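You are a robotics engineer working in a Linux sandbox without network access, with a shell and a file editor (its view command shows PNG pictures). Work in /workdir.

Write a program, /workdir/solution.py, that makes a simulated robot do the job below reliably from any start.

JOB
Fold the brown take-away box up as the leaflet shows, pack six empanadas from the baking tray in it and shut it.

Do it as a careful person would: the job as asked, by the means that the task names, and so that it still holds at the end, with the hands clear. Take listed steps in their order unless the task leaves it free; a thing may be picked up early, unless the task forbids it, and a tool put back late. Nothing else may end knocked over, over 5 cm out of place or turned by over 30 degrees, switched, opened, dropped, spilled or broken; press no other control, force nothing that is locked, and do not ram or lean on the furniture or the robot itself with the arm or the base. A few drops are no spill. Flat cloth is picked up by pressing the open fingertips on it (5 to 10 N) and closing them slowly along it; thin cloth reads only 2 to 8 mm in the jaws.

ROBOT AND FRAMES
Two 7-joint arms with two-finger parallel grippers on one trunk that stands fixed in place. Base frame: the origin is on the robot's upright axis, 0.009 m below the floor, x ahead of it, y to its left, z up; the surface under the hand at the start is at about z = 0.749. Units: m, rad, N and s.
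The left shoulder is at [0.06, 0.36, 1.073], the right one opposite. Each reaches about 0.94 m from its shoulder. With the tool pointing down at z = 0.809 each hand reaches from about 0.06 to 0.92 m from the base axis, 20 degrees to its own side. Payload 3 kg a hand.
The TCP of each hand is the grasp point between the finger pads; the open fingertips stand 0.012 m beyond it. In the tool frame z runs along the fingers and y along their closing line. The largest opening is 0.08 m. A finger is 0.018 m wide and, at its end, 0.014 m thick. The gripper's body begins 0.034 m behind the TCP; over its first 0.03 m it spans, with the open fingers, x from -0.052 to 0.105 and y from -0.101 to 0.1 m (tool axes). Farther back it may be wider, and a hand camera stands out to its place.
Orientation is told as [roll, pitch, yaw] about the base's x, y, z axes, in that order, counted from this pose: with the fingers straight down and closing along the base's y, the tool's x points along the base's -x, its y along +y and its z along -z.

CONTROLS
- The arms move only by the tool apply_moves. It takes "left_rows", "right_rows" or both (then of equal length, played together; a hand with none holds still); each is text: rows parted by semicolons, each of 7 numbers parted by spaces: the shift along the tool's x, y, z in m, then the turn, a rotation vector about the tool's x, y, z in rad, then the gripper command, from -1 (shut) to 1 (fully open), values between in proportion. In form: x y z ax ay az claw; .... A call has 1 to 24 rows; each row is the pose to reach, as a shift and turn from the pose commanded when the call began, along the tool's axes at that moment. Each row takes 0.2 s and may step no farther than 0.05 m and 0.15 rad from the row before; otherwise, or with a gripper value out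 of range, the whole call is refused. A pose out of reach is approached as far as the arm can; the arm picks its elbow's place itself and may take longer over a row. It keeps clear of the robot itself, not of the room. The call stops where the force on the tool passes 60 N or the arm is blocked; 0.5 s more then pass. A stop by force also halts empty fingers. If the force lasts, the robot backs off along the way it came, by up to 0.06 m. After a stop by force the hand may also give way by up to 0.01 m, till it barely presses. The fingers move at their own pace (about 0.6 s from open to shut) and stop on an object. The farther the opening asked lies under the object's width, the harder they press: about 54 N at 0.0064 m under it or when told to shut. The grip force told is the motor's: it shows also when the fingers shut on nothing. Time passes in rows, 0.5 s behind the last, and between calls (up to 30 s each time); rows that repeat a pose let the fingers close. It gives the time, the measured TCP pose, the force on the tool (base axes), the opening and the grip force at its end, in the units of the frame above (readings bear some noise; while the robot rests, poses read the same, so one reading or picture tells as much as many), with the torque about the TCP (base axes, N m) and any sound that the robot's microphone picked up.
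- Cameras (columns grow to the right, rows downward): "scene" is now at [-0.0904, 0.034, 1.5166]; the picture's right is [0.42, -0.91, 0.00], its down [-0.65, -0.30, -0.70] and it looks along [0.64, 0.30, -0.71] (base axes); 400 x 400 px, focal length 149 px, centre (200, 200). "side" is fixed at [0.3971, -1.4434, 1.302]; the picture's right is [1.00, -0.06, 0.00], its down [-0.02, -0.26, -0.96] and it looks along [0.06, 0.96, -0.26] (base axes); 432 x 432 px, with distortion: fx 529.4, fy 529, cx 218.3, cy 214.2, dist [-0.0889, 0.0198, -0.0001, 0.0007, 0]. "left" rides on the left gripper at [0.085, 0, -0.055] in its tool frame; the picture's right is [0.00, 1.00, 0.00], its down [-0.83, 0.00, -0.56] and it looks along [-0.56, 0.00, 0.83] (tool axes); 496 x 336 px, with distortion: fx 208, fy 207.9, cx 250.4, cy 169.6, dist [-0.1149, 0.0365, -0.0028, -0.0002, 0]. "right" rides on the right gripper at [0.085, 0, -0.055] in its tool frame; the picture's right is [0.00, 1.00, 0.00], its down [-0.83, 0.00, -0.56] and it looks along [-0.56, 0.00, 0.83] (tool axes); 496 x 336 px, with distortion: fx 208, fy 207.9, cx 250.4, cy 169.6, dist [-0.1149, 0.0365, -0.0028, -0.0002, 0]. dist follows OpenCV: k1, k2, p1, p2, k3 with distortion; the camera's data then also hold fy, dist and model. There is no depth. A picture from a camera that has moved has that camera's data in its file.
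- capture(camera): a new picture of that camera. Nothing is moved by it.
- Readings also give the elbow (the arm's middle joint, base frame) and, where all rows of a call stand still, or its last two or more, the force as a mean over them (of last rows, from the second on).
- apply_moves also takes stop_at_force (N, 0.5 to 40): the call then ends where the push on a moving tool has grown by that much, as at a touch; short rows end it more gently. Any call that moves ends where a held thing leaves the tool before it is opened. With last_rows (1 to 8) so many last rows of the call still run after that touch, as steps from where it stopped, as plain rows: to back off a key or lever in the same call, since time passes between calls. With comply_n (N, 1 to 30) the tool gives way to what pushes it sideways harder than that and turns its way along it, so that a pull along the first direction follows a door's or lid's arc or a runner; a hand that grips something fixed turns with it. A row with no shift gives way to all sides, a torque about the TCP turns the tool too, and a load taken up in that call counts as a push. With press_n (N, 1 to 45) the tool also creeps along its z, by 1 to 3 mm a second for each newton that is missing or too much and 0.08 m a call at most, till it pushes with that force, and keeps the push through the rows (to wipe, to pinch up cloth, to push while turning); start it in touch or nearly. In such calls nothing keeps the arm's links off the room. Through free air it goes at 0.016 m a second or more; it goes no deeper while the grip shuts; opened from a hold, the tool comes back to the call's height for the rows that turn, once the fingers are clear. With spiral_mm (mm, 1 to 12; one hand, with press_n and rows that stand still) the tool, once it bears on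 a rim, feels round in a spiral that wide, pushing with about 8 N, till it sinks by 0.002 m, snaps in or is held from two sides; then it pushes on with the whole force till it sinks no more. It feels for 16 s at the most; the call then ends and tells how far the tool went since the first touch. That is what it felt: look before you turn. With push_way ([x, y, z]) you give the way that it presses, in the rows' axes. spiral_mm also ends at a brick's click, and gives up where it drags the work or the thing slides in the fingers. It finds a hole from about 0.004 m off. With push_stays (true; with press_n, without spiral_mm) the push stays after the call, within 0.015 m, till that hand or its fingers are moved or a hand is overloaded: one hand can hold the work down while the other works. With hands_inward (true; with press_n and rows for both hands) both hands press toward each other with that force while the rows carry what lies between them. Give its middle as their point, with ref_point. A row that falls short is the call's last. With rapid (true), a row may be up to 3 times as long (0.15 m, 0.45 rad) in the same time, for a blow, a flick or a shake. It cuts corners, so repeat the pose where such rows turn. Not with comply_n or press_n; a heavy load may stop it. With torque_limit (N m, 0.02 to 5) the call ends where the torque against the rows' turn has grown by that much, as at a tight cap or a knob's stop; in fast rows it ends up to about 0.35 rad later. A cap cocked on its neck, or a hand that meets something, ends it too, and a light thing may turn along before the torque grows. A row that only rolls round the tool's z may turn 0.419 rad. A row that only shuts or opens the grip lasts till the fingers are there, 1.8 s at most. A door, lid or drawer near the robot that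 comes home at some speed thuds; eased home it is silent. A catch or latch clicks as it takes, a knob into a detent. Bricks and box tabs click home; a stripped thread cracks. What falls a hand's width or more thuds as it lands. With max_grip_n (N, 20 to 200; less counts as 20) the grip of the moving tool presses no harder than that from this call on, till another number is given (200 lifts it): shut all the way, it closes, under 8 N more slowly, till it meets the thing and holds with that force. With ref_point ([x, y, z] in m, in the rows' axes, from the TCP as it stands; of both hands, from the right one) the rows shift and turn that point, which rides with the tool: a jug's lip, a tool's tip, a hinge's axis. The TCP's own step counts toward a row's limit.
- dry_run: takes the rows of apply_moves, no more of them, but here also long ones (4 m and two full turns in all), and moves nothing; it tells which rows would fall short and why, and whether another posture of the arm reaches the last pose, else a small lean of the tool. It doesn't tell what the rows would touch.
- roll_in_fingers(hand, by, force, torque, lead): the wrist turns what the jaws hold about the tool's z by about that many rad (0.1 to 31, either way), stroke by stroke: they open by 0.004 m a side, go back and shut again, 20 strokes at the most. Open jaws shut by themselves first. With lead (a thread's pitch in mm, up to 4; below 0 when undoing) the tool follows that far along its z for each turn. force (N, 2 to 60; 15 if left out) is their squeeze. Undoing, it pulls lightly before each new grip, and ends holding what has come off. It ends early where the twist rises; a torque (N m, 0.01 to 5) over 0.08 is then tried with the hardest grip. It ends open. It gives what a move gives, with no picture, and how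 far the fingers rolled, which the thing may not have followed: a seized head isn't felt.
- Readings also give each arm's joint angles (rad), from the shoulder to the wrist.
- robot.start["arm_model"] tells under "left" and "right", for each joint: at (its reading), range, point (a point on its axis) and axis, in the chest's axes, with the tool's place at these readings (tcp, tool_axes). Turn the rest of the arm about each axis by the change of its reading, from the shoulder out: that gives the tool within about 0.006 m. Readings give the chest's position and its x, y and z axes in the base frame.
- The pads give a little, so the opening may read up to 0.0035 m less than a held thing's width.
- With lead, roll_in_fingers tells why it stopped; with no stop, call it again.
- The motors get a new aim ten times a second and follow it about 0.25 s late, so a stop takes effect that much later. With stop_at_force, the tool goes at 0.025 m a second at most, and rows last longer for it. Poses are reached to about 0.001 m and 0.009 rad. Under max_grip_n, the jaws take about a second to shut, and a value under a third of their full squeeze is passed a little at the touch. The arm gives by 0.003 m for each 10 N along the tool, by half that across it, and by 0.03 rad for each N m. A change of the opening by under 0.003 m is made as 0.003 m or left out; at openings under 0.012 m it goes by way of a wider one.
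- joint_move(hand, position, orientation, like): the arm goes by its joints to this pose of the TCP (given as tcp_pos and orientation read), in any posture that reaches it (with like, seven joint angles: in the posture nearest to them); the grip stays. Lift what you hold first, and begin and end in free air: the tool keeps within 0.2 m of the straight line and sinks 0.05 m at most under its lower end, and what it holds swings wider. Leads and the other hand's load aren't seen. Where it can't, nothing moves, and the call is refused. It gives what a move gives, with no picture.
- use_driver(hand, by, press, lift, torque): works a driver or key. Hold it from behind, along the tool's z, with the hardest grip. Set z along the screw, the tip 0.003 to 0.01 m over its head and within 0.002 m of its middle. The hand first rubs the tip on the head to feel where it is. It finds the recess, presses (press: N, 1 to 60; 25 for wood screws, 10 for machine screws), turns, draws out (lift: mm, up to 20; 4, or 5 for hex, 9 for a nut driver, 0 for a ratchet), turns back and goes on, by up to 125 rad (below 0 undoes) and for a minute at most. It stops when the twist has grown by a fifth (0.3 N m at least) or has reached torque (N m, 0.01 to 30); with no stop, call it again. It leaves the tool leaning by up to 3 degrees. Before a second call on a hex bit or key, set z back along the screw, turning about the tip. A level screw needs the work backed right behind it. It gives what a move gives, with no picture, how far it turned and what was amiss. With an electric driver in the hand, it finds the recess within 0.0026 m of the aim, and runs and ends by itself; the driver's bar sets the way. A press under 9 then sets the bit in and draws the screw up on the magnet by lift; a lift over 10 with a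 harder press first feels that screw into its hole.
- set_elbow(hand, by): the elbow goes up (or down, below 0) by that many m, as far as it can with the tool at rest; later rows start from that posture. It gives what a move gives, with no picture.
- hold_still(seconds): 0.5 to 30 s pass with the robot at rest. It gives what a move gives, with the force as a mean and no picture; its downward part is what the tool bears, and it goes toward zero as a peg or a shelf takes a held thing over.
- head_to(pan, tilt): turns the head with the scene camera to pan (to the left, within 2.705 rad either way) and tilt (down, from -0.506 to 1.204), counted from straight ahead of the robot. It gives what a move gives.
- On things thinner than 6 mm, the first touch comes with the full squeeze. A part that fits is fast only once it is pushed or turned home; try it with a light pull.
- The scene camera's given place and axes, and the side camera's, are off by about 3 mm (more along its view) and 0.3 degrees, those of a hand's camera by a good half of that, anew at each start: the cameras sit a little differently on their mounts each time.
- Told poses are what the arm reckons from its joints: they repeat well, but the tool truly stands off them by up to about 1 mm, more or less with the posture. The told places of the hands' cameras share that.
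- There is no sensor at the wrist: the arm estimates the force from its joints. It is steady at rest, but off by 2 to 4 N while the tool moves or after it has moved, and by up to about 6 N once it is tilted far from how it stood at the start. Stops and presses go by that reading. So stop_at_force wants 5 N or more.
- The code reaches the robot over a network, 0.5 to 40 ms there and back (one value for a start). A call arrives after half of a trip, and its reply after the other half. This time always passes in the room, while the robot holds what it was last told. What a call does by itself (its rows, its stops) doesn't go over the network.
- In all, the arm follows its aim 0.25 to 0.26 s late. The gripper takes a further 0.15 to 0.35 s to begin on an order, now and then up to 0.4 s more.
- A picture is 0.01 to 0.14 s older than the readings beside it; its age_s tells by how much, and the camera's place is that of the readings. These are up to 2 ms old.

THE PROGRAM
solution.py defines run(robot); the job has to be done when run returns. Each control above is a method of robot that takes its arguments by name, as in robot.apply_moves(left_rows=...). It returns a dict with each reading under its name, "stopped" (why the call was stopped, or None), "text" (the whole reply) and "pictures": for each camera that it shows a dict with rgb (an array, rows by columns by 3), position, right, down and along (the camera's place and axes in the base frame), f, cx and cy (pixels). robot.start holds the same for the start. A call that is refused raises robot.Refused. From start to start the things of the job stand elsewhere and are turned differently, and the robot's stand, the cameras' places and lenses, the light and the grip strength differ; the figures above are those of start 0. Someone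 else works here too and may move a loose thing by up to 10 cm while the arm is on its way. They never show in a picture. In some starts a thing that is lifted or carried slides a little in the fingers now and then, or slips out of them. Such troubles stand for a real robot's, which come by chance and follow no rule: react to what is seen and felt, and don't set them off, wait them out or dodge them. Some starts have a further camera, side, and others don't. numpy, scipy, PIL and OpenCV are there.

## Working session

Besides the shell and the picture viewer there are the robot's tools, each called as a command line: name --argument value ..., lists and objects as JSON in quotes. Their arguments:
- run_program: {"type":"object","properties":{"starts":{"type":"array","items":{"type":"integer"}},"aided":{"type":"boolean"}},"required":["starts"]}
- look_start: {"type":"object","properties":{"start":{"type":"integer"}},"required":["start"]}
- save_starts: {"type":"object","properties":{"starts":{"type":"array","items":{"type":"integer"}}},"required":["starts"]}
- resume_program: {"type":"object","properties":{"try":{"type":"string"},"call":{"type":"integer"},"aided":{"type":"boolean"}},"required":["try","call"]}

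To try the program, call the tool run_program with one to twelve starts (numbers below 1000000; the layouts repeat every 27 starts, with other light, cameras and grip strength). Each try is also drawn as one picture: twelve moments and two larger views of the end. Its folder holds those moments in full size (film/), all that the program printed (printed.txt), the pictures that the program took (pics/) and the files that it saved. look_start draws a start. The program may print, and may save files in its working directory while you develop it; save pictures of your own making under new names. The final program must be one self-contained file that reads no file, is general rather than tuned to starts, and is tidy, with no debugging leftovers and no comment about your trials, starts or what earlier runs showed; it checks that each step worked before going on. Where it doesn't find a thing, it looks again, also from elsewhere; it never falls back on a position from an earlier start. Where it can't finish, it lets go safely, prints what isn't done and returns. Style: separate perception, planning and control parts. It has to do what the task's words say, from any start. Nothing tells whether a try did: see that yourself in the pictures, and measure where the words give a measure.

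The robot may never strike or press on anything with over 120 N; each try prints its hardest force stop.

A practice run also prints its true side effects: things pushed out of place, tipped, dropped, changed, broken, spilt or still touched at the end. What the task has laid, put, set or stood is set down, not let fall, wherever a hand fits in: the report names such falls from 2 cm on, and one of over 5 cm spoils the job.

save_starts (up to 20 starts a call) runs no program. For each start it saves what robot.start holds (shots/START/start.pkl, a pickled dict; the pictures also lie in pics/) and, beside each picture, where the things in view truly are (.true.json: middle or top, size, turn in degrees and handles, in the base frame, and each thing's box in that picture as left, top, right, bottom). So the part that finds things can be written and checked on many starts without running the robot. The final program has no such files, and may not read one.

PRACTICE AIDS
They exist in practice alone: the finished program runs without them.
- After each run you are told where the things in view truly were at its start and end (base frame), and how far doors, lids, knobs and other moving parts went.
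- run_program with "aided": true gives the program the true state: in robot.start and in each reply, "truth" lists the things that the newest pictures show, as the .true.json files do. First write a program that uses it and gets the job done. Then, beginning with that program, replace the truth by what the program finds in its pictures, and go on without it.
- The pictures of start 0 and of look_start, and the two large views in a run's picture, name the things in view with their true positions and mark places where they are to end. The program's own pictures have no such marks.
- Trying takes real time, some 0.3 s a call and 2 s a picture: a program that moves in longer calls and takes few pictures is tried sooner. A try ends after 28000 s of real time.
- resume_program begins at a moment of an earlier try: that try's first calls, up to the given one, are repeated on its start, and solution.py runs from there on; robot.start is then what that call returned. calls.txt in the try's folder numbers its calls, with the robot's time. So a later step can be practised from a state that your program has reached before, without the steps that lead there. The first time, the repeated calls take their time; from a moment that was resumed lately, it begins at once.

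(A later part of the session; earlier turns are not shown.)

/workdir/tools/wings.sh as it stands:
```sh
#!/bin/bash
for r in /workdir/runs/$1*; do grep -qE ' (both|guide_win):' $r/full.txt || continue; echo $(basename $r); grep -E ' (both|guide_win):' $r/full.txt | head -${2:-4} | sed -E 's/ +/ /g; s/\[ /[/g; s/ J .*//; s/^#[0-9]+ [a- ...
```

run_program --starts '[1,8,9,10,11,12]' --aided true

```text
start 1: the program ran to its end; ended at 1563 s after 1054 calls; force stops 0; side effects: none; picture: runs/081_start1/film.png
truly, at the start (base frame, m): brown take-away box middle [0.662, 0.118, 0.751], turned 157.0 degrees; empanada middle [0.708, 0.47, 0.764], turned -20.0 degrees; brown take-away box inside top [0.661, 0.116, 0.752], turned 157.0 degrees; empanada middle [0.493, 0.456, 0.764], turned -14.0 degrees; empanada middle [0.685, 0.397, 0.764], turned -13.0 degrees; empanada middle [0.516, 0.529, 0.764], turned -19.0 degrees; empanada middle [0.589, 0.427, 0.764], turned -22.0 degrees; empanada middle [0.612, 0.499, 0.764], turned -15.0 degrees; brown take-away box right back ear middle [0.489, 0.047, 0.751], turned to 0.0 degrees (shut 90.0, open 0.0); brown take-away box right lid wing middle [0.447, -0.078, 0.751], turned to 0.0 degrees (shut 90.0, open 0.0); brown take-away box back wall middle [0.611, -0.004, 0.751], turned to -0.0 degrees (shut 90.0, open 0.0); brown take-away box lid middle [0.562, -0.122, 0.751], turned to 0.0 degrees (shut 90.0, open 0.0); brown take-away box right side middle [0.539, 0.169, 0.751], turned to 0.0 degrees (shut 90.0, open 0.0); baking tray middle [0.601, 0.463, 0.754], turned 73.0 degrees; brown take-away box right front ear middle [0.59, 0.291, 0.751], turned to -0.0 degrees (shut 90.0, open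 0.0); brown take-away box lid flap middle [0.515, -0.236, 0.751], turned to 0.0 degrees (shut 90.0, open 0.0)
truly, at the end (base frame, m): brown take-away box middle [0.559, -0.004, 0.751], turned -162.0 degrees; empanada middle [0.628, -0.056, 0.763], turned 21.0 degrees; brown take-away box inside top [0.559, -0.006, 0.752], turned -162.0 degrees; empanada middle [0.586, 0.067, 0.763], turned 23.0 degrees; empanada middle [0.608, 0.006, 0.763], turned 20.0 degrees; empanada middle [0.539, -0.087, 0.763], turned 27.0 degrees; empanada middle [0.495, 0.036, 0.763], turned 21.0 degrees; empanada middle [0.514, -0.025, 0.763], turned 20.0 degrees; brown take-away box wall top middle [0.526, 0.094, 0.804], turned to 83.3 degrees (shut 90.0, open 0.0); brown take-away box right front ear middle [0.453, 0.069, 0.777], turned to 89.6 degrees (shut 90.0, open 0.0); brown take-away box right back ear middle [0.517, -0.126, 0.777], turned to 90.1 degrees (shut 90.0, open 0.0); brown take-away box front wall middle [0.525, 0.096, 0.777], turned to 89.5 degrees (shut 90.0, open 0.0); brown take-away box inner wall middle [0.527, 0.09, 0.778], turned to 95.8 degrees (shut 90.0, open 0.0); brown take-away box lid flap middle [0.528, 0.088, 0.777], turned to 89.6 degrees (shut 90.0, open 0.0); brown take-away box left front ear middle [0.6, 0.118, 0.777], turned to 89.6 degrees (shut 90.0, open 0.0); brown take-away box right lid wing middle [0.461, -0.037, 0.78], turned to 88.1 degrees (shut 90.0, open 0.0)
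truly, parts that move: brown take-away box right back ear turns from 90 (shut) to 0 (open) degrees: 0 at the start, -8.2 to 154 on the way, 90.1 at the end; brown take-away box right lid wing turns from 90 (shut) to 0 (open) degrees: 0 at the start, 0 to 105.4 on the way, 88.1 at the end; brown take-away box back wall turns from 90 (shut) to 0 (open) degrees: -0 at the start, -1.2 to 90.5 on the way, 90.5 at the end; brown take-away box lid turns from 90 (shut) to 0 (open) degrees: 0 at the start, -0.4 to 90.8 on the way, 90.8 at the end; brown take-away box right side turns from 90 (shut) to 0 (open) degrees: 0 at the start, 0 to 139.9 on the way, 90 at the end; brown take-away box right front ear turns from 90 (shut) to 0 (open) degrees: -0 at the start, -8.2 to 153.2 on the way, 89.6 at the end; brown take-away box lid flap turns from 90 (shut) to 0 (open) degrees: 0 at the start, 0 to 142.8 on the way, 89.6 at the end; brown take-away box left lid wing turns from 90 (shut) to 0 (open) degrees: 0 at the start, 0 to 101.1 on the way, 88 at the end

start 8: the program ran to its end; ended at 1538 s after 1118 calls; force stops 0; side effects: none; picture: runs/081_start8/film.png
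truly, at the start (base frame, m): brown take-away box middle [0.597, 0.127, 0.743], turned -159.0 degrees; empanada middle [0.674, 0.454, 0.757], turned -180.0 degrees; brown take-away box inside top [0.598, 0.126, 0.745], turned -159.0 degrees; empanada middle [0.671, 0.539, 0.757], turned -175.0 degrees; empanada middle [0.565, 0.535, 0.757], turned 177.0 degrees; empanada middle [0.568, 0.45, 0.757], turned -176.0 degrees; empanada middle [0.462, 0.446, 0.757], turned 179.0 degrees; empanada middle [0.459, 0.531, 0.757], turned -174.0 degrees; brown take-away box right side middle [0.474, 0.079, 0.743], turned to 0.0 degrees (shut 90.0, open 0.0); brown take-away box right back ear middle [0.522, -0.043, 0.743], turned to 0.0 degrees (shut 90.0, open 0.0); brown take-away box right front ear middle [0.426, 0.202, 0.743], turned to -0.0 degrees (shut 90.0, open 0.0); brown take-away box back wall middle [0.645, 0.004, 0.743], turned to -0.0 degrees (shut 90.0, open 0.0); brown take-away box front wall middle [0.549, 0.25, 0.743], turned to -0.0 degrees (shut 90.0, open 0.0); brown take-away box wall top middle [0.539, 0.278, 0.743], turned to -0.0 degrees (shut 90.0, open 0.0); baking tray middle [0.566, 0.492, 0.747], turned -88.0 degrees; brown take-away box inner wall middle [0.529, 0.304, 0.743], turned to -0.0 degrees (shut 90.0, open 0.0)
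truly, at the end (base frame, m): brown take-away box middle [0.511, 0.071, 0.743], turned -167.0 degrees; empanada middle [0.573, 0.016, 0.755], turned -164.0 degrees; brown take-away box inside top [0.511, 0.07, 0.745], turned -167.0 degrees; empanada middle [0.546, 0.141, 0.755], turned -171.0 degrees; empanada middle [0.562, 0.076, 0.755], turned -167.0 degrees; empanada middle [0.48, -0.006, 0.755], turned -163.0 degrees; empanada middle [0.451, 0.117, 0.755], turned -167.0 degrees; empanada middle [0.463, 0.056, 0.755], turned -166.0 degrees; brown take-away box wall top middle [0.488, 0.172, 0.796], turned to 82.7 degrees (shut 90.0, open 0.0); brown take-away box front wall middle [0.488, 0.175, 0.77], turned to 89.5 degrees (shut 90.0, open 0.0); brown take-away box inner wall middle [0.489, 0.169, 0.771], turned to 96.5 degrees (shut 90.0, open 0.0); brown take-away box lid flap middle [0.49, 0.166, 0.768], turned to 89.3 degrees (shut 90.0, open 0.0); brown take-away box right front ear middle [0.413, 0.155, 0.77], turned to 89.6 degrees (shut 90.0, open 0.0); brown take-away box left front ear middle [0.564, 0.189, 0.77], turned to 89.6 degrees (shut 90.0, open 0.0); brown take-away box right back ear middle [0.457, -0.046, 0.77], turned to 90.4 degrees (shut 90.0, open 0.0); brown take-away box lid middle [0.511, 0.068, 0.793], turned to 91.0 degrees (shut 90.0, open 0.0)
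truly, parts that move: brown take-away box right side turns from 90 (shut) to 0 (open) degrees: 0 at the start, 0 to 140 on the way, 89.3 at the end; brown take-away box right back ear turns from 90 (shut) to 0 (open) degrees: 0 at the start, -8.3 to 154.2 on the way, 90.4 at the end; brown take-away box right front ear turns from 90 (shut) to 0 (open) degrees: -0 at the start, -8.3 to 153.5 on the way, 89.6 at the end; brown take-away box back wall turns from 90 (shut) to 0 (open) degrees: -0 at the start, -1.1 to 90.5 on the way, 90.5 at the end; brown take-away box front wall turns from 90 (shut) to 0 (open) degrees: -0 at the start, -0.1 to 91.3 on the way, 89.5 at the end; brown take-away box wall top turns from 90 (shut) to 0 (open) degrees: -0 at the start, -2.3 to 84.7 on the way, 82.7 at the end; brown take-away box inner wall turns from 90 (shut) to 0 (open) degrees: -0 at the start, -0 to 135.2 on the way, 96.5 at the end; brown take-away box right lid wing turns from 90 (shut) to 0 (open) degrees: 0 at the start, 0 to 104.6 on the way, 88 at the end

start 9: the program ran to its end; ended at 1563 s after 1099 calls; force stops 0; side effects: none; picture: runs/081_start9/film.png
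truly, at the start (base frame, m): brown take-away box middle [0.534, 0.075, 0.74], turned 157.0 degrees; empanada middle [0.709, 0.489, 0.754], turned -80.0 degrees; brown take-away box inside top [0.534, 0.074, 0.741], turned 157.0 degrees; empanada middle [0.636, 0.478, 0.754], turned -87.0 degrees; empanada middle [0.693, 0.595, 0.754], turned -84.0 degrees; empanada middle [0.651, 0.372, 0.754], turned -78.0 degrees; empanada middle [0.62, 0.584, 0.754], turned -79.0 degrees; empanada middle [0.725, 0.383, 0.754], turned -85.0 degrees; brown take-away box right side middle [0.413, 0.128, 0.74], turned to 0.0 degrees (shut 90.0, open 0.0); brown take-away box back wall middle [0.482, -0.046, 0.74], turned to -0.0 degrees (shut 90.0, open 0.0); brown take-away box right back ear middle [0.361, 0.008, 0.74], turned to 0.0 degrees (shut 90.0, open 0.0); brown take-away box front wall middle [0.587, 0.197, 0.74], turned to -0.0 degrees (shut 90.0, open 0.0); brown take-away box right front ear middle [0.465, 0.249, 0.74], turned to -0.0 degrees (shut 90.0, open 0.0); brown take-away box left side middle [0.656, 0.023, 0.74], turned to 0.0 degrees (shut 90.0, open 0.0); brown take-away box wall top middle [0.599, 0.223, 0.74], turned to -0.0 degrees (shut 90.0, open 0.0); brown take-away box left back ear middle [0.604, -0.098, 0.74], turned to 0.0 degrees (shut 90.0, open 0.0)
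truly, at the end (base frame, m): brown take-away box middle [0.552, -0.006, 0.74], turned 171.0 degrees; empanada middle [0.588, -0.082, 0.752], turned 175.0 degrees; brown take-away box inside top [0.552, -0.008, 0.741], turned 171.0 degrees; empanada middle [0.503, -0.006, 0.752], turned 172.0 degrees; empanada middle [0.609, 0.045, 0.752], turned 0.0 degrees; empanada middle [0.601, -0.02, 0.752], turned -7.0 degrees; empanada middle [0.49, -0.074, 0.752], turned 6.0 degrees; empanada middle [0.515, 0.061, 0.752], turned 176.0 degrees; brown take-away box right front ear middle [0.491, 0.107, 0.766], turned to 89.6 degrees (shut 90.0, open 0.0); brown take-away box wall top middle [0.567, 0.096, 0.792], turned to 82.3 degrees (shut 90.0, open 0.0); brown take-away box right back ear middle [0.459, -0.096, 0.766], turned to 90.0 degrees (shut 90.0, open 0.0); brown take-away box back wall middle [0.536, -0.111, 0.766], turned to 90.5 degrees (shut 90.0, open 0.0); brown take-away box right lid wing middle [0.45, 0.009, 0.769], turned to 88.0 degrees (shut 90.0, open 0.0); brown take-away box right side middle [0.446, 0.009, 0.766], turned to 89.3 degrees (shut 90.0, open 0.0); brown take-away box inner wall middle [0.567, 0.092, 0.767], turned to 96.9 degrees (shut 90.0, open 0.0); brown take-away box front wall middle [0.567, 0.098, 0.766], turned to 89.5 degrees (shut 90.0, open 0.0)
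truly, parts that move: brown take-away box right side turns from 90 (shut) to 0 (open) degrees: 0 at the start, 0 to 139.1 on the way, 89.3 at the end; brown take-away box back wall turns from 90 (shut) to 0 (open) degrees: -0 at the start, -2.2 to 90.5 on the way, 90.5 at the end; brown take-away box right back ear turns from 90 (shut) to 0 (open) degrees: 0 at the start, -6.5 to 152.9 on the way, 90 at the end; brown take-away box front wall turns from 90 (shut) to 0 (open) degrees: -0 at the start, -0.1 to 91.3 on the way, 89.5 at the end; brown take-away box right front ear turns from 90 (shut) to 0 (open) degrees: -0 at the start, -6.5 to 153.4 on the way, 89.6 at the end; brown take-away box left side turns from 90 (shut) to 0 (open) degrees: 0 at the start, 0 to 139.5 on the way, 89.3 at the end; brown take-away box wall top turns from 90 (shut) to 0 (open) degrees: -0 at the start, -2.3 to 84.2 on the way, 82.3 at the end; brown take-away box left back ear turns from 90 (shut) to 0 (open) degrees: 0 at the start, -7.4 to 153.3 on the way, 90.2 at the end

start 10: the program ran to its end; ended at 1393 s after 958 calls; force stops 0; side effects: none; picture: runs/081_start10/film.png
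truly, at the start (base frame, m): brown take-away box middle [0.511, 0.181, 0.734], turned 175.0 degrees; empanada middle [0.326, 0.559, 0.749], turned -168.0 degrees; brown take-away box inside top [0.511, 0.18, 0.736], turned 175.0 degrees; empanada middle [0.338, 0.48, 0.749], turned -175.0 degrees; empanada middle [0.551, 0.592, 0.749], turned -169.0 degrees; empanada middle [0.563, 0.513, 0.749], turned -174.0 degrees; empanada middle [0.45, 0.496, 0.749], turned -170.0 degrees; empanada middle [0.439, 0.575, 0.749], turned -177.0 degrees; brown take-away box back wall middle [0.499, 0.05, 0.734], turned to -0.0 degrees (shut 90.0, open 0.0); brown take-away box lid middle [0.487, -0.077, 0.734], turned to 0.0 degrees (shut 90.0, open 0.0); brown take-away box right back ear middle [0.367, 0.062, 0.734], turned to 0.0 degrees (shut 90.0, open 0.0); baking tray middle [0.445, 0.535, 0.738], turned -82.0 degrees; brown take-away box left back ear middle [0.63, 0.038, 0.734], turned to 0.0 degrees (shut 90.0, open 0.0); brown take-away box right lid wing middle [0.364, -0.07, 0.734], turned to 0.0 degrees (shut 90.0, open 0.0); brown take-away box left lid wing middle [0.609, -0.092, 0.734], turned to 0.0 degrees (shut 90.0, open 0.0); brown take-away box right side middle [0.379, 0.193, 0.734], turned to 0.0 degrees (shut 90.0, open 0.0)
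truly, at the end (base frame, m): brown take-away box middle [0.492, 0.138, 0.734], turned -173.0 degrees; empanada middle [0.548, 0.078, 0.747], turned -166.0 degrees; brown take-away box inside top [0.492, 0.136, 0.736], turned -173.0 degrees; empanada middle [0.531, 0.199, 0.747], turned -169.0 degrees; empanada middle [0.536, 0.137, 0.747], turned -173.0 degrees; empanada middle [0.456, 0.062, 0.747], turned -170.0 degrees; empanada middle [0.437, 0.191, 0.747], turned -174.0 degrees; empanada middle [0.447, 0.126, 0.747], turned -172.0 degrees; brown take-away box wall top middle [0.479, 0.24, 0.787], turned to 83.4 degrees (shut 90.0, open 0.0); brown take-away box front wall middle [0.479, 0.243, 0.761], turned to 89.5 degrees (shut 90.0, open 0.0); brown take-away box inner wall middle [0.479, 0.237, 0.762], turned to 95.8 degrees (shut 90.0, open 0.0); brown take-away box lid flap middle [0.48, 0.234, 0.759], turned to 89.2 degrees (shut 90.0, open 0.0); brown take-away box right front ear middle [0.402, 0.23, 0.761], turned to 89.6 degrees (shut 90.0, open 0.0); brown take-away box left front ear middle [0.556, 0.249, 0.761], turned to 89.6 degrees (shut 90.0, open 0.0); brown take-away box lid middle [0.492, 0.134, 0.784], turned to 91.2 degrees (shut 90.0, open 0.0); brown take-away box right back ear middle [0.427, 0.026, 0.761], turned to 90.0 degrees (shut 90.0, open 0.0)
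truly, parts that move: brown take-away box back wall turns from 90 (shut) to 0 (open) degrees: -0 at the start, -3 to 90.5 on the way, 90.4 at the end; brown take-away box lid turns from 90 (shut) to 0 (open) degrees: 0 at the start, 0 to 91.2 on the way, 91.2 at the end; brown take-away box right back ear turns from 90 (shut) to 0 (open) degrees: 0 at the start, -11.7 to 154.2 on the way, 90 at the end; brown take-away box left back ear turns from 90 (shut) to 0 (open) degrees: 0 at the start, -5.1 to 154.9 on the way, 90 at the end; brown take-away box right lid wing turns from 90 (shut) to 0 (open) degrees: 0 at the start, 0 to 107 on the way, 88 at the end; brown take-away box left lid wing turns from 90 (shut) to 0 (open) degrees: 0 at the start, 0 to 98.5 on the way, 88 at the end; brown take-away box right side turns from 90 (shut) to 0 (open) degrees: 0 at the start, 0 to 141.6 on the way, 89.3 at the end; brown take-away box inner wall turns from 90 (shut) to 0 (open) degrees: -0 at the start, -0 to 127.4 on the way, 95.8 at the end

start 11: the program ran to its end; ended at 1652 s after 1227 calls; force stops 0; side effects: none; picture: runs/081_start11/film.png
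truly, at the start (base frame, m): brown take-away box middle [0.626, 0.026, 0.732], turned -170.0 degrees; empanada middle [0.717, 0.405, 0.747], turned 162.0 degrees; brown take-away box inside top [0.626, 0.025, 0.733], turned -170.0 degrees; empanada middle [0.601, 0.351, 0.747], turned 164.0 degrees; empanada middle [0.796, 0.304, 0.747], turned 165.0 degrees; empanada middle [0.619, 0.428, 0.747], turned 171.0 degrees; empanada middle [0.699, 0.328, 0.747], turned 169.0 degrees; empanada middle [0.815, 0.381, 0.747], turned 170.0 degrees; brown take-away box right side middle [0.495, 0.004, 0.732], turned to 0.0 degrees (shut 90.0, open 0.0); brown take-away box right front ear middle [0.473, 0.134, 0.732], turned to -0.0 degrees (shut 90.0, open 0.0); brown take-away box right back ear middle [0.518, -0.126, 0.732], turned to 0.0 degrees (shut 90.0, open 0.0); brown take-away box front wall middle [0.604, 0.156, 0.732], turned to -0.0 degrees (shut 90.0, open 0.0); brown take-away box wall top middle [0.599, 0.185, 0.732], turned to -0.0 degrees (shut 90.0, open 0.0); baking tray middle [0.708, 0.366, 0.735], turned -103.0 degrees; brown take-away box inner wall middle [0.594, 0.213, 0.732], turned to -0.0 degrees (shut 90.0, open 0.0); brown take-away box back wall middle [0.649, -0.104, 0.732], turned to -0.0 degrees (shut 90.0, open 0.0)
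truly, at the end (base frame, m): brown take-away box middle [0.576, 0.014, 0.732], turned -177.0 degrees; empanada middle [0.63, -0.058, 0.746], turned -176.0 degrees; brown take-away box inside top [0.576, 0.013, 0.733], turned -177.0 degrees; empanada middle [0.623, 0.08, 0.746], turned -174.0 degrees; empanada middle [0.623, 0.011, 0.746], turned -177.0 degrees; empanada middle [0.532, -0.063, 0.746], turned -178.0 degrees; empanada middle [0.526, 0.075, 0.746], turned -175.0 degrees; empanada middle [0.527, 0.003, 0.746], turned -175.0 degrees; brown take-away box right front ear middle [0.494, 0.113, 0.758], turned to 89.6 degrees (shut 90.0, open 0.0); brown take-away box wall top middle [0.571, 0.117, 0.785], turned to 87.3 degrees (shut 90.0, open 0.0); brown take-away box right back ear middle [0.504, -0.092, 0.758], turned to 90.0 degrees (shut 90.0, open 0.0); brown take-away box front wall middle [0.571, 0.12, 0.758], turned to 89.5 degrees (shut 90.0, open 0.0); brown take-away box inner wall middle [0.571, 0.114, 0.759], turned to 91.9 degrees (shut 90.0, open 0.0); brown take-away box lid flap middle [0.571, 0.111, 0.756], turned to 89.1 degrees (shut 90.0, open 0.0); brown take-away box right lid wing middle [0.474, 0.008, 0.76], turned to 88.0 degrees (shut 90.0, open 0.0); brown take-away box right side middle [0.47, 0.009, 0.758], turned to 89.6 degrees (shut 90.0, open 0.0)
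truly, parts that move: brown take-away box right side turns from 90 (shut) to 0 (open) degrees: 0 at the start, 0 to 140.5 on the way, 89.6 at the end; brown take-away box right front ear turns from 90 (shut) to 0 (open) degrees: -0 at the start, -9.3 to 152.9 on the way, 89.6 at the end; brown take-away box right back ear turns from 90 (shut) to 0 (open) degrees: 0 at the start, -9.3 to 154 on the way, 90 at the end; brown take-away box front wall turns from 90 (shut) to 0 (open) degrees: -0 at the start, -0.1 to 91.4 on the way, 89.5 at the end; brown take-away box wall top turns from 90 (shut) to 0 (open) degrees: -0 at the start, -2.4 to 89.3 on the way, 87.3 at the end; brown take-away box inner wall turns from 90 (shut) to 0 (open) degrees: -0 at the start, -0.1 to 131.2 on the way, 91.9 at the end; brown take-away box back wall turns from 90 (shut) to 0 (open) degrees: -0 at the start, -0.8 to 90.5 on the way, 90.4 at the end; brown take-away box right lid wing turns from 90 (shut) to 0 (open) degrees: 0 at the start, 0 to 103.8 on the way, 88 at the end

start 12: the program ran to its end; ended at 1670 s after 1146 calls; force stops 0; side effects: none; picture: runs/081_start12/film.png
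truly, at the start (base frame, m): brown take-away box middle [0.526, -0.425, 0.75], turned 136.0 degrees; empanada middle [0.8, -0.093, 0.764], turned -136.0 degrees; brown take-away box inside top [0.525, -0.426, 0.751], turned 136.0 degrees; empanada middle [0.819, 0.036, 0.764], turned -135.0 degrees; empanada middle [0.744, -0.032, 0.764], turned -143.0 degrees; empanada middle [0.67, -0.1, 0.764], turned -134.0 degrees; empanada middle [0.874, -0.025, 0.764], turned -140.0 degrees; empanada middle [0.725, -0.161, 0.764], turned -141.0 degrees; brown take-away box right side middle [0.43, -0.333, 0.75], turned to 0.0 degrees (shut 90.0, open 0.0); brown take-away box front wall middle [0.617, -0.33, 0.75], turned to -0.0 degrees (shut 90.0, open 0.0); brown take-away box right front ear middle [0.522, -0.238, 0.75], turned to -0.0 degrees (shut 90.0, open 0.0); brown take-away box wall top middle [0.637, -0.309, 0.75], turned to -0.0 degrees (shut 90.0, open 0.0); brown take-away box inner wall middle [0.657, -0.288, 0.75], turned to -0.0 degrees (shut 90.0, open 0.0); brown take-away box back wall middle [0.434, -0.52, 0.75], turned to -0.0 degrees (shut 90.0, open 0.0); brown take-away box left side middle [0.621, -0.517, 0.75], turned to 0.0 degrees (shut 90.0, open 0.0); brown take-away box right back ear middle [0.339, -0.428, 0.75], turned to 0.0 degrees (shut 90.0, open 0.0)
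truly, at the end (base frame, m): brown take-away box middle [0.454, -0.318, 0.75], turned 169.0 degrees; empanada middle [0.489, -0.397, 0.762], turned 170.0 degrees; brown take-away box inside top [0.453, -0.319, 0.751], turned 169.0 degrees; empanada middle [0.512, -0.271, 0.762], turned 171.0 degrees; empanada middle [0.503, -0.333, 0.762], turned 170.0 degrees; empanada middle [0.403, -0.359, 0.762], turned 170.0 degrees; empanada middle [0.878, -0.023, 0.764], turned -140.0 degrees; empanada middle [0.823, 0.038, 0.764], turned -135.0 degrees; baking tray middle [0.776, -0.061, 0.753], turned -48.0 degrees; brown take-away box left front ear middle [0.548, -0.231, 0.776], turned to 89.6 degrees (shut 90.0, open 0.0); brown take-away box wall top middle [0.473, -0.217, 0.803], turned to 83.0 degrees (shut 90.0, open 0.0); brown take-away box front wall middle [0.473, -0.214, 0.776], turned to 89.5 degrees (shut 90.0, open 0.0); brown take-away box inner wall middle [0.472, -0.22, 0.777], turned to 96.1 degrees (shut 90.0, open 0.0); brown take-away box right front ear middle [0.396, -0.203, 0.776], turned to 89.6 degrees (shut 90.0, open 0.0); brown take-away box left side middle [0.558, -0.337, 0.776], turned to 89.6 degrees (shut 90.0, open 0.0)
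truly, parts that move: brown take-away box right side turns from 90 (shut) to 0 (open) degrees: 0 at the start, 0 to 139.2 on the way, 88.9 at the end; brown take-away box front wall turns from 90 (shut) to 0 (open) degrees: -0 at the start, -0.1 to 91.7 on the way, 89.5 at the end; brown take-away box right front ear turns from 90 (shut) to 0 (open) degrees: -0 at the start, -6.7 to 151.6 on the way, 89.6 at the end; brown take-away box wall top turns from 90 (shut) to 0 (open) degrees: -0 at the start, -2.3 to 84.3 on the way, 83 at the end; brown take-away box inner wall turns from 90 (shut) to 0 (open) degrees: -0 at the start, -0 to 136.3 on the way, 96.1 at the end; brown take-away box back wall turns from 90 (shut) to 0 (open) degrees: -0 at the start, -0.8 to 0.6 on the way, 0 at the end; brown take-away box left side turns from 90 (shut) to 0 (open) degrees: 0 at the start, 0 to 138.1 on the way, 89.6 at the end; brown take-away box right back ear turns from 90 (shut) to 0 (open) degrees: 0 at the start, -6.6 to 154.2 on the way, 88.7 at the end
```

```bash
cd /workdir; tools/l.sh 6 | cut -c1-520; tools/wings.sh 081 3 | cut -c1-200
```

```text
--- 081_start1
1.0000 d[0 0 0] y-0  |#8side,-1 -1 6 28 81 |#111side,1 slid [ 0.56 -0.01] 18  -0 11 32 79 |#229ears,1 |#255ears,-1 |#281 1 13 34 69 |#394front~ CLICK#488 92 |#493wing,-1 slid [ 0.56 -0.02] 20  0 8 38 60 |#604wing,1 1 9 37 58 |#708flap -1 9 42 83 |#812pack in0+ in1+ in2 in2+ in3+ in4+ in5 in5+ in6 |#983lid slid [ 0.55 -0.00] 18  2 -2 bac:16(-0) -2 47,158 90 57 88 87 80; 48,158 90 79 88 87 96; 84 88 48,158 90 90 88 88 90; |#1054 end t1562 real1760
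--- 081_start10
1.0000 d[ 0 -1 0] y0  |#8side,-1 1 9 30 82 |#102side,1 -2 9 33 81 |#201ears,1 |#229ears,-1 |#255 1 13 34 69 |#362front~~~ CLICK#398 91 |#403wing,-1 slid [0.49 0.11] 6  1 9 37 57 |#503wing,1 -2 9 43 56 |#594flap -1 9 40 87 |#687pack in0+ in1+ in2 in2+ in3+ in4+ in5 in5+ in6 |#879lid 2 -2 bac:17(-0) -3
#921 ! guide_wings 1773 left hand out of reach, approached as far as the arm can: row 16 (row 16: the arm would meet the robot's body; short by 0.006 m and 0.0 rad)
#921 TROUBLE in tuck_wings a hand fell short of its aim
#921 SAY Trying again to shut the lid: a hand fell short of its aim 92 56 W-:61(87) W+:56(88) 51,159 90 80 87 88 95; W-:82(88) W+:61(88) 51,159 90 91 88 88 90; |#958 end t1392 real1475
--- 081_start11
1.0000 d[-2 0 0] y0  |#8side,-1 -1 5 12 36 82 |#138side,1 slid [ 0.59 -0.00] 2  -1 -0 -1 11 33 79 |#303ears,1 |#329ears,-1 |#355 1 2 11 32 71 |#494front~~ 89 |#567wing,-1 2 2 11 40 60 |#687wing,1 1 10 39 60 |#782flap -1 -2 -1 2 14 31 44 85 |#981pack in0+ in1
#1026 pick False r0.56 W49.7 w47.6 g3.5 z9.2 in1+ in2 in2+ in3+ in4+ in5 in5+ in6 |#1163lid 1 -1 bac:18(-0) -4 46,160 90 57 88 87 84; 48,159 90 83 88 88 92; 88 88 48,159 90 91 88 88 89; |#1227 end t1651 real1827
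--- 081_start12
1.0000 d[-1 -1 0] y-0  |#8side,-1 1 11 34 80 |#142side,1 slid [ 0.47 -0.31] -8  0 12 35 81 |#291ears,1 slid [ 0.48 -0.27] 1  |#325ears,-1 |#351 slid [ 0.46 -0.32] -8  2 16 36 74 |#513front~ CLICK#547 92 |#552wing,-1 1 11 39 62 |#679wing,1 slid [ 0.45 -0.32] -10  1 9 44 59 |#820flap 0 11 43 86 |#955pack in0+ in1+ in2 in2
#1073 pick False r0.76 W45.1 w32.8 g0.0 z6.3 in2 in2+ in3+ in4
#1132 ! pick 1510 right hand out of reach, approached as far as the arm can: row 23 (row 23: joint 7 at its end (1 is at the shoulder); short by 0.0 m and 0.122 rad)
#1132 TROUBLE in pick a hand fell short of its aim
#1133 ! let_go 1063 right hand out of reach, approached as far as the arm can: row 9 (row 9: joint 7 at its end (1 is at the shoulder); short by 0.006 m and 0.0 rad)
#1133 SAY Trying again to pack the empanadas: a hand fell short of its aim
#1135 ! let_go 1063 right hand out of reach, approached as far as the arm can: row 9 (row 9: joint 7 at its end (1 is at the shoulder); short by 0.013 m and 0.0 rad)
#1135 SAY The right hand could not be taken away: a hand fell short of its aim
#1136 ! rest 1055 right hand out of reach, approached as far as the arm can: row 1 (row 1: joint 7 at its end (1 is at the shoulder); short by 0.012 m and 0.0 rad)
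#1136 SAY The right hand could not be taken away: a hand fell short of its aim
#1137 ! look_around 1008 left hand out of reach, approached as far as the arm can: row 3 (row 3: the arm would meet the other arm; short by 0.013 m and 0.035 rad)
#1137 TROUBLE in look_around a hand fell short of its aim
#1137 SAY Trying again to pack the empanadas: a hand fell short of its aim
#1139 ! let_go 1063 right hand out of reach, approached as far as the arm can: row 9 (row 9: the arm would meet the other arm; short by 0.016 m and 0.0 rad)
#1139 SAY The right hand could not be taken away: a hand fell short of its aim
#1141 ! rest 1055 right hand out of reach, approached as far as the arm can: row 1 (row 1: joint 7 at its end (1 is at the shoulder); short by 0.021 m and 0.0 rad)
#1141 SAY The right hand could not be taken away: a hand fell short of its aim
#1142 ! look_around 1008 left hand out of reach, approached as far as the arm can: row 3 (row 3: the arm would meet the other arm; short by 0.017 m and 0.052 rad)
#1142 TROUBLE in look_around a hand fell short of its aim
#1142 END a hand fell short of its aim
#1144 ! let_go 1063 right hand out of reach, approached as far as the arm can: row 9 (row 9: joint 7 at its end (1 is at the shoulder); short by 0.019 m and 0.0 rad)
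#1144 SAY The right hand could not be taken away: a hand fell short of its aim
#1146 ! rest 1055 right hand out of reach, approached as far as the arm can: row 1 (row 1: joint 7 at its end (1 is at the shoulder); short by 0.01 m and 0.0 rad)
#1146 SAY The right hand could not be taken away: a hand fell short of its aim |#1146 end t1670 real1720
--- 081_start8
1.0000 d[-1 0 -1] y-0  |#8side,-1 1 2 1 1 12 34 82 |#198side,1 slid [0.52 0.08] 11  -1 9 33 82 |#315ears,1 |#342ears,-1 |#369 -0 13 35 74 |#489front~~~ CLICK#523 92 |#528wing,-1 0 4 12 42 58 |#659wing,1 0 9 43 57 |#767flap -0 10 41 85 |#875pack in0+ in1+ in2 in2+ in3
#965 pick False r0.53 W45.6 w52.9 g0.0 z21.9 in3+ in4+ in5 in5+ in6 |#1050lid 2 -3 bac:14(-0) 0 49,159 90 57 87 88 80; 50,160 90 81 87 88 94; 84 88 50,160 90 91 88 88 90; |#1118 end t1536 real1661
--- 081_start9
1.0000 d[ 0 -1 -1] y1  |#8side,1 -1 0 12 36 82 |#141side,-1 slid [ 0.55 -0.01] -8  -1 1 8 31 81 |#284ears,1 |#310ears,-1 |#337 1 13 34 72 |#452front~~~ CLICK#487 92 |#492wing,1 -0 4 16 40 60 |#614wing,-1 0 4 14 42 57 |#734flap 0 10 41 84 |#832pack in0
#851 pick False r0.59 W46.1 w45.6 g2.2 z9.4 in0
#867 pick False r0.60 W46.2 w45.9 g1.5 z10.0 in0+ in1+ in2 in2+ in3+ in4+ in5 in5+ in6 |#1025lid slid [ 0.54 -0.01] -9  2 -3 bac:18(-0) -4 44,159 90 56 87 87 80; 44,156 90 80 87 88 95; W-:82(88) 88 44,156 90 90 88 88 90; |#1099 end t1562 real1660
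081_start1
 F[-5 1 1] W+=96 W-=104; F[-6 0 1] d[-1 1 0] y-0 W-=103 lid=44; F[-6 0 1] d[-1 2 0] y-0 W+=98 W-=102 lid=57 fla=80;
081_start10
 F[-5 1 3] d[-2 1 0] y-0 W+=98 W-=107 lid=34; F[-5 2 3] d[-1 5 0] y2 W+=96 W-=105 lid=45; F[-4 0 1] d[0 5 0] y1 W+=98 W-=101 lid=57 fla=80;
081_start11
 F[-5 0 0] d[-1 1 0] y-0 W+=97 W-=104; F[-4 -1 -1] d[-2 3 0] y-0 W+=97 lid=44; F[-4 2 -1] d[-1 3 0] y-0 W+=98 W-=102 lid=57 fla=84;
081_start8
 F[-5 0 -2] d[-1 0 -1] y-1 W+=96 W-=104 lid=33; F[-4 -2 -2] d[-1 1 -1] y0 W+=97 W-=105 lid=45; F[-5 0 -1] W-=102 lid=57 fla=80;
081_start9
 F[-6 2 2] W+=99 W-=102; F[-5 1 1] d[-1 4 -1] y2 W+=98 W-=104 lid=44; F[-5 1 1] d[0 4 -1] y1 W-=100 lid=56 fla=80;
```

```bash
cd /workdir && wc -l src/*.py && cat src/s3_planning.py
```

```text
    97 src/base.py
     8 src/cam.py
    92 src/dev.py
   160 src/e1.py
   163 src/s1_geometry.py
   454 src/s2_perception.py
   240 src/s3_planning.py
   207 src/s4_arms.py
   355 src/s5_fold.py
   195 src/s6_pack.py
   231 src/s7_lid.py
    72 src/s8_job.py
    11 src/x.py
    11 src/x2.py
     3 src/x3.py
    13 src/x4.py
  2312 total


# ======================================================================
# Planning
# ======================================================================

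REACH = 0.775       # of the wrist from its shoulder, with a little to spare
NEAREST = 0.32      # the same with the arm drawn in
WRIST = 0.207       # the wrist behind the TCP
CRANK = 0.088       # the wrist's bending joint off the tool's axis
ARM = 0.703         # from the shoulder to that joint, nearly stretched
HOLD_Y = 0.185      # where a hand holds the blank down, on the lid or the front wall
LOOKOUTS = {'left': vec(-0.24, 0.17, 0.31), 'right': vec(-0.24, -0.23, 0.31)}   # from the box, as the robot faces it

# What a step needs round the box, as points of the box's frame: table under the fingers,
# room for the hand's body, and places to reach with the hand at the front (1), at the back (-1)
# or at the tray, or with either (0).
Needs = namedtuple('Needs', 'table body reach')


def step_needs():
    needs = {
        'top': Needs([(0, 0.245)], [(0.03, 0.29), (-0.03, 0.29)], [(0, 0.05, 1)]),
        'front': Needs([(0, -HOLD_Y)], [(0.03, 0.29), (-0.03, 0.29)], [(0, 0.05, 1), (0, -HOLD_Y, -1)]),
        'flap': Needs([(0, -0.43)], [(0, -0.47)], [(0, -0.25, -1), (0, -0.37, -1)]),
        'pack': Needs([], [], [(x, y, 'tray') for x in (-0.048, 0.048) for y in (-0.05, 0.05, 0.175)]),
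        'lid': Needs([(0, -0.36)], [(0.21, 0.05), (0.21, -0.07), (0.19, -0.42), (0.09, -0.53), (0.025, 0.42)],
                     [(0.096, 0.06, -1), (0.165, -0.075, -1), (0.09, -0.52, -1), (0.025, 0.2, 1), (-0.12, -0.04, 1)]),
    }
    for sx in (-1, 1):
        needs['side', sx] = Needs([(sx * 0.18, 0)], [(sx * 0.212, 0.03), (sx * 0.212, -0.03)], [(sx * 0.125, 0, 0)])
        needs['wing', sx] = Needs([(sx * 0.168, -0.275)], [(sx * 0.2, -0.245), (sx * 0.2, -0.305)],
                                  [(sx * 0.112, -0.275, -1)])
    for sy in (-1, 1):
        needs['ears', sy] = Needs([(0, -sy * HOLD_Y)], [(0.185, sy * 0.15), (-0.185, sy * 0.15)], [
            (0, -sy * HOLD_Y, -sy), *((sx * x, sy * y, sy) for sx in (-1, 1) for x, y in ((0.095, 0.15), (0.105, 0.075)))])
    return needs


NEEDS = step_needs()


class Planner:
    """Chooses the hand for each step and the place on the table where the box is worked on."""

    def __init__(self, start, box):
        chest, axes = np.array(start['chest position']), np.array(start['chest axes'])
        self.shoulders = {hand: chest + np.array(start['arm_model'][hand]['point'][0]) @ axes for hand in HANDS}
        front = 'left' if box.axes[1, 1] > 0 else 'right'
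        self.hand_at = {1: front, -1: OTHER[front]}
        self.room = None

    def learn(self, room):
        self.room = room
        self.hand_at['tray'] = self.nearer_hand(room.tray)

    def stretch(self, hand, points):
        return np.linalg.norm(np.asarray(points)[..., :2] - self.shoulders[hand][:2], axis=-1)

    def leeway(self, hand, points):
        """How far points lie inside the ring that a hand reaches with its fingers down."""
        return np.minimum(REACH - self.stretch(hand, points), self.stretch(hand, points) - NEAREST)

    def slack(self, hand, pose):
        """How much farther the arm could stretch with the hand in a pose."""
        x, y, z = (pose.pos - self.shoulders[hand]) @ pose.axes
        return ARM - np.hypot(z - WRIST, np.hypot(x, y) - CRANK)

    def nearer_hand(self, point):
        return min(HANDS, key=lambda hand: (max(-self.leeway(hand, point), 0), self.stretch(hand, point)))

    def wrist_yaw(self, hand, point, yaw):
        """A yaw, counted in whole turns so that it lies nearest to the middle of the wrist's range."""
        middle = heading(point - self.shoulders[hand]) + (45 if hand == 'right' else -45)
        return middle + wrap(yaw - middle), abs(wrap(yaw - middle))

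    def survey_pose(self, hand, box):
        """A pose from which a hand's camera overlooks its end of the box and the table's edge."""
        axes = about_z(heading(box.origin))
        spot = box.origin + axes @ LOOKOUTS[hand]
        out = (spot - self.shoulders[hand]) * (1, 1, 0)
        return Pose(spot + out * max(0.0, 0.33 / np.linalg.norm(out) - 1), axes @ DOWN, OPEN)

    def lookout_pose(self, hand, box):
        """The same for the box alone, with the arm less drawn in."""
        axes = about_z(heading(box.origin))
        spot = box.origin + axes @ LOOKOUTS[hand]
        while self.stretch(hand, spot) < 0.4:
            spot += 0.01 * axes[:, 0]
        return Pose(spot, axes @ DOWN, OPEN)

    def rest_pose(self, hand, box):
        """A pose out of the other arm's way and clear of the wall."""
        outward = 1 if hand == 'left' else -1
        for angle in range(25, -61, -5):
            spot = self.shoulders[hand] + about_z(outward * angle) @ vec(0.44, 0, 0)
            if self.room.from_wall(spot) > 0.19:
                break
        return Pose(vec(*spot[:2], box['z'] + 0.27), about_z(outward * (angle - 40)) @ DOWN, OPEN)

    def shortfall(self, step, places, spare):
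        """By how much the needs of a step are missed with the box at each of places (x, y, yaw)."""
        def at(x, y):
            c, s = cos(places[:, 2]), sin(places[:, 2])
            return places[:, :2] + np.stack([c * x - s * y, s * x + c * y], 1)

        room, needs = self.room, NEEDS[step]
        margins = []
        for point in needs.table:
            margins += [room.on_table(at(*point)), room.from_tray(at(*point)), room.from_tall(at(*point))]
        for point in needs.body:
            margins += [room.from_tall(at(*point)), room.from_wall(at(*point))]
        for x, y, end in needs.reach:
            hands = [self.hand_at[end]] if end else HANDS
            margins.append(np.max([self.leeway(hand, at(x, y)) for hand in hands], 0))
        return np.maximum(spare - np.array(margins), 0).sum(0)

    def crowding(self, box, places):
        """How far the box, as it is folded now, would run into things or off the table at each place."""
        outline = cv2.convexHull(box.from_base(np.vstack([p for p, _ in rims(box).values()]))[:, :2].astype(np.float32))
        worst = np.zeros(len(places))
        c, s = cos(places[:, 2]), sin(places[:, 2])
        for x, y in along_outline(cv2.approxPolyDP(outline, 0.003, True)[:, 0], 0.015):
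            point = places[:, :2] + np.stack([c * x - s * y, s * x + c * y], 1)
            worst = np.max([worst, 0.01 - self.room.from_tray(point), 0.01 - self.room.from_tall(point),
                            -0.09 - self.room.on_table(point)], 0)
        return np.maximum(worst, 0.11 - self.room.on_table(places))

    def way_to_work(self, box, steps):
        """The way to slide the box for the first of the steps that are left; it is empty if the box can stay."""
        best = now = box.place
        if self.shortfall(steps[0], now[None], 0.004)[0] < 0.002:
            return []
        for shift, angle in ((0.02, 4.0), (0.004, 1.0)):
            counts = np.mgrid[-9:10, -9:10, -10:11].reshape(3, -1).T
            places = best + counts * (shift, shift, angle)
            cost = (20 * self.crowding(box, places) + 10 * self.shortfall(steps[0], places, 0.012)
                    + sum(self.shortfall(step, places, 0.016) for step in steps)
                    + 0.1 * np.linalg.norm((places - now) * (1, 1, 0.004), axis=1))
            best = places[np.argmin(cost)]
        before, after = self.shortfall(steps[0], np.array([now, best]), 0.004)
        return self.way_to(box, best) if before - after > 0.002 else []

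    def way_to(self, box, place):
        """The box at each stage of its way to a place, bowing out as far as it takes to pass the tray."""
        share = np.linspace(0, 1, 9)[1:, None]
        bows = np.mgrid[-6:7, -6:7, :1].reshape(3, -1).T * 0.012
        ways = box.place + share * (place - box.place) + sin(180 * share) * bows[:, None]
        cost = self.crowding(box, ways.reshape(-1, 3)).reshape(len(bows), -1).sum(1) + 0.1 * np.linalg.norm(bows, axis=1)
        return [box.changed(dict(zip(('x', 'y', 'yaw'), stage))) for stage in ways[np.argmin(cost)]]


PORTION = 6
BACK_ROW, MIDDLE_ROW, FRONT_ROW = -0.048, -0.005, 0.042     # where empanadas are set down, y of the box's frame
PLAY = 0.0073       # by which the jaws stand wider than an empanada that they are lowered round

# The outermost points of the hand's body, its motor, its camera and the wrist, in tool axes.
HAND_CORNERS = np.array([
    *product((-0.03, 0.03), (-0.102, 0.102), (-0.034, -0.1)), *product((-0.052,), (-0.04, 0, 0.04), (-0.034, -0.07)),
    *product((0.07, 0.105), (-0.025, 0.025), (-0.031, -0.1)),
    *((0.07 * cos(angle), 0.07 * sin(angle), z) for angle in range(0, 360, 45) for z in (-0.11, -0.29))])

Grasp = namedtuple('Grasp', 'middle axes plain missed effort')


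def finger_room(pastries, middle, yaw, width):
    """How far the fingertips at this opening stay from the empanadas."""
    spots = [(x, side * (width / 2 + y), 0) for side in (-1, 1)
             for x in (-HALF_FINGER, 0, HALF_FINGER) for y in (0, FINGER)]
    return min((from_pastry(pastry, middle + spots @ about_z(yaw).T).min() for pastry in pastries), default=1.0)


def way_in(pastry, seen):
    """The least shift along an empanada at which the fingers go down clear of its neighbours."""
    others = [other for other in seen if other is not pastry]
    shifts = [about_z(pastry.yaw) @ vec(side * shift, 0, 0) for shift in np.arange(0, 0.055, 0.01) for side in (-1, 1)]
    return max(shifts, key=lambda shift: min(0.002, finger_room(
        others, pastry.middle + shift, pastry.yaw, pastry.width + PLAY)))


def plan_grasp(planner, hand, pastry, seen):
    """How to take an empanada: plainly across its middle, or else as the wall and the arm's reach allow."""
    facing = heading(pastry.middle - planner.shoulders[hand])
    others = [other for other in seen if other is not pastry]

    def option(yaw, lean, twist=0, shift=0.0):
        axes = about_z(yaw + twist) @ turn((0, 1, 0), -lean) @ DOWN
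        middle = pastry.middle + about_z(yaw) @ vec(shift, 0, 0)
        corners = middle + (HAND_CORNERS - (0, 0, TIP)) @ axes.T
        over_others = np.any([from_pastry(other, corners) < 0.015 for other in others], 0)
        margins = (planner.room.from_wall(corners).min() - 0.012,
                   (corners[:, 2] - middle[2] - 0.003 - 0.02 * over_others).min(),
                   planner.slack(hand, fingertips_at(middle, axes)),
                   (150 - planner.wrist_yaw(hand, middle, yaw + twist)[1]) / 1000)
        effort = abs(wrap(yaw - facing)) / 60 + abs(lean) / 10 + abs(twist) / 4 + abs(shift) / 0.005
        return Grasp(middle, axes, abs(lean) <= 12 and not twist and not shift, -np.minimum(margins, 0).sum(), effort)

    def best(*choices):
        return min((option(*choice) for choice in product((pastry.yaw, pastry.yaw + 180), *choices)),
                   key=lambda grasp: grasp.effort + 2000 * grasp.missed)

    plain = best(range(-12, 13, 2))
    if plain.missed < 0.002:
        return plain
    return best(range(-36, 21, 4), range(-32, 33, 8), np.arange(-2, 3) * 0.009)


def plan_drag(planner, hand, pastry, seen):
    """The least shift that brings an empanada to where it can be taken plainly, without pushing others."""
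    room, others = planner.room, [other for other in seen if other is not pastry]
    span = (pastry.width + PLAY) / 2 + FINGER
    outline = pastry.middle + np.array([*product((-HALF_FINGER, HALF_FINGER), (-span, span), (0,)),
                                        *((side * pastry.length / 2, 0, 0) for side in (-1, 1))]) @ about_z(pastry.yaw).T
    inward = np.sign(room.from_tray(pastry.middle[None])[0])

    def cost(shift):
        margins = (room.from_wall(pastry.middle + shift) - 0.13, room.on_table(pastry.middle + shift) - 0.05,
                   REACH - planner.stretch(hand, pastry.middle + shift),
                   (inward * room.from_tray(outline + shift)).min() - 0.022,
                   *(2 * from_pastry(other, outline + share * shift).min() for other in others for share in (0.5, 1)))
        return np.linalg.norm(shift) - 5 * np.minimum(margins, 0).sum()

    return min((about_z(way) @ vec(length, 0, 0) for way in range(0, 360, 15)
                for length in np.arange(0.012, 0.11, 0.008)), key=cost)


def opening_for(pastry, middle, yaw):
    """The opening with which the fingers go down on both sides of an empanada."""
    widths = np.arange(pastry.width + PLAY, OPEN, 0.001)
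    return next((width for width in widths if finger_room([pastry], middle, yaw, width) > 0.4 * PLAY), OPEN)


def next_slot(packed, length):
    """Where the next empanada goes, given those in the box: two columns of three, the middle one last."""
    for sx in (1, -1):
        rows = [pastry.middle[1] for pastry in packed if pastry.middle[0] * sx > 0]
        if len(rows) < PORTION / 2:
            break
    y = max((BACK_ROW, FRONT_ROW, MIDDLE_ROW), key=lambda slot: min((abs(slot - row) for row in rows), default=0))
    return vec(sx * min(length / 2 + 0.003, 0.097 - length / 2), y, 0)
```

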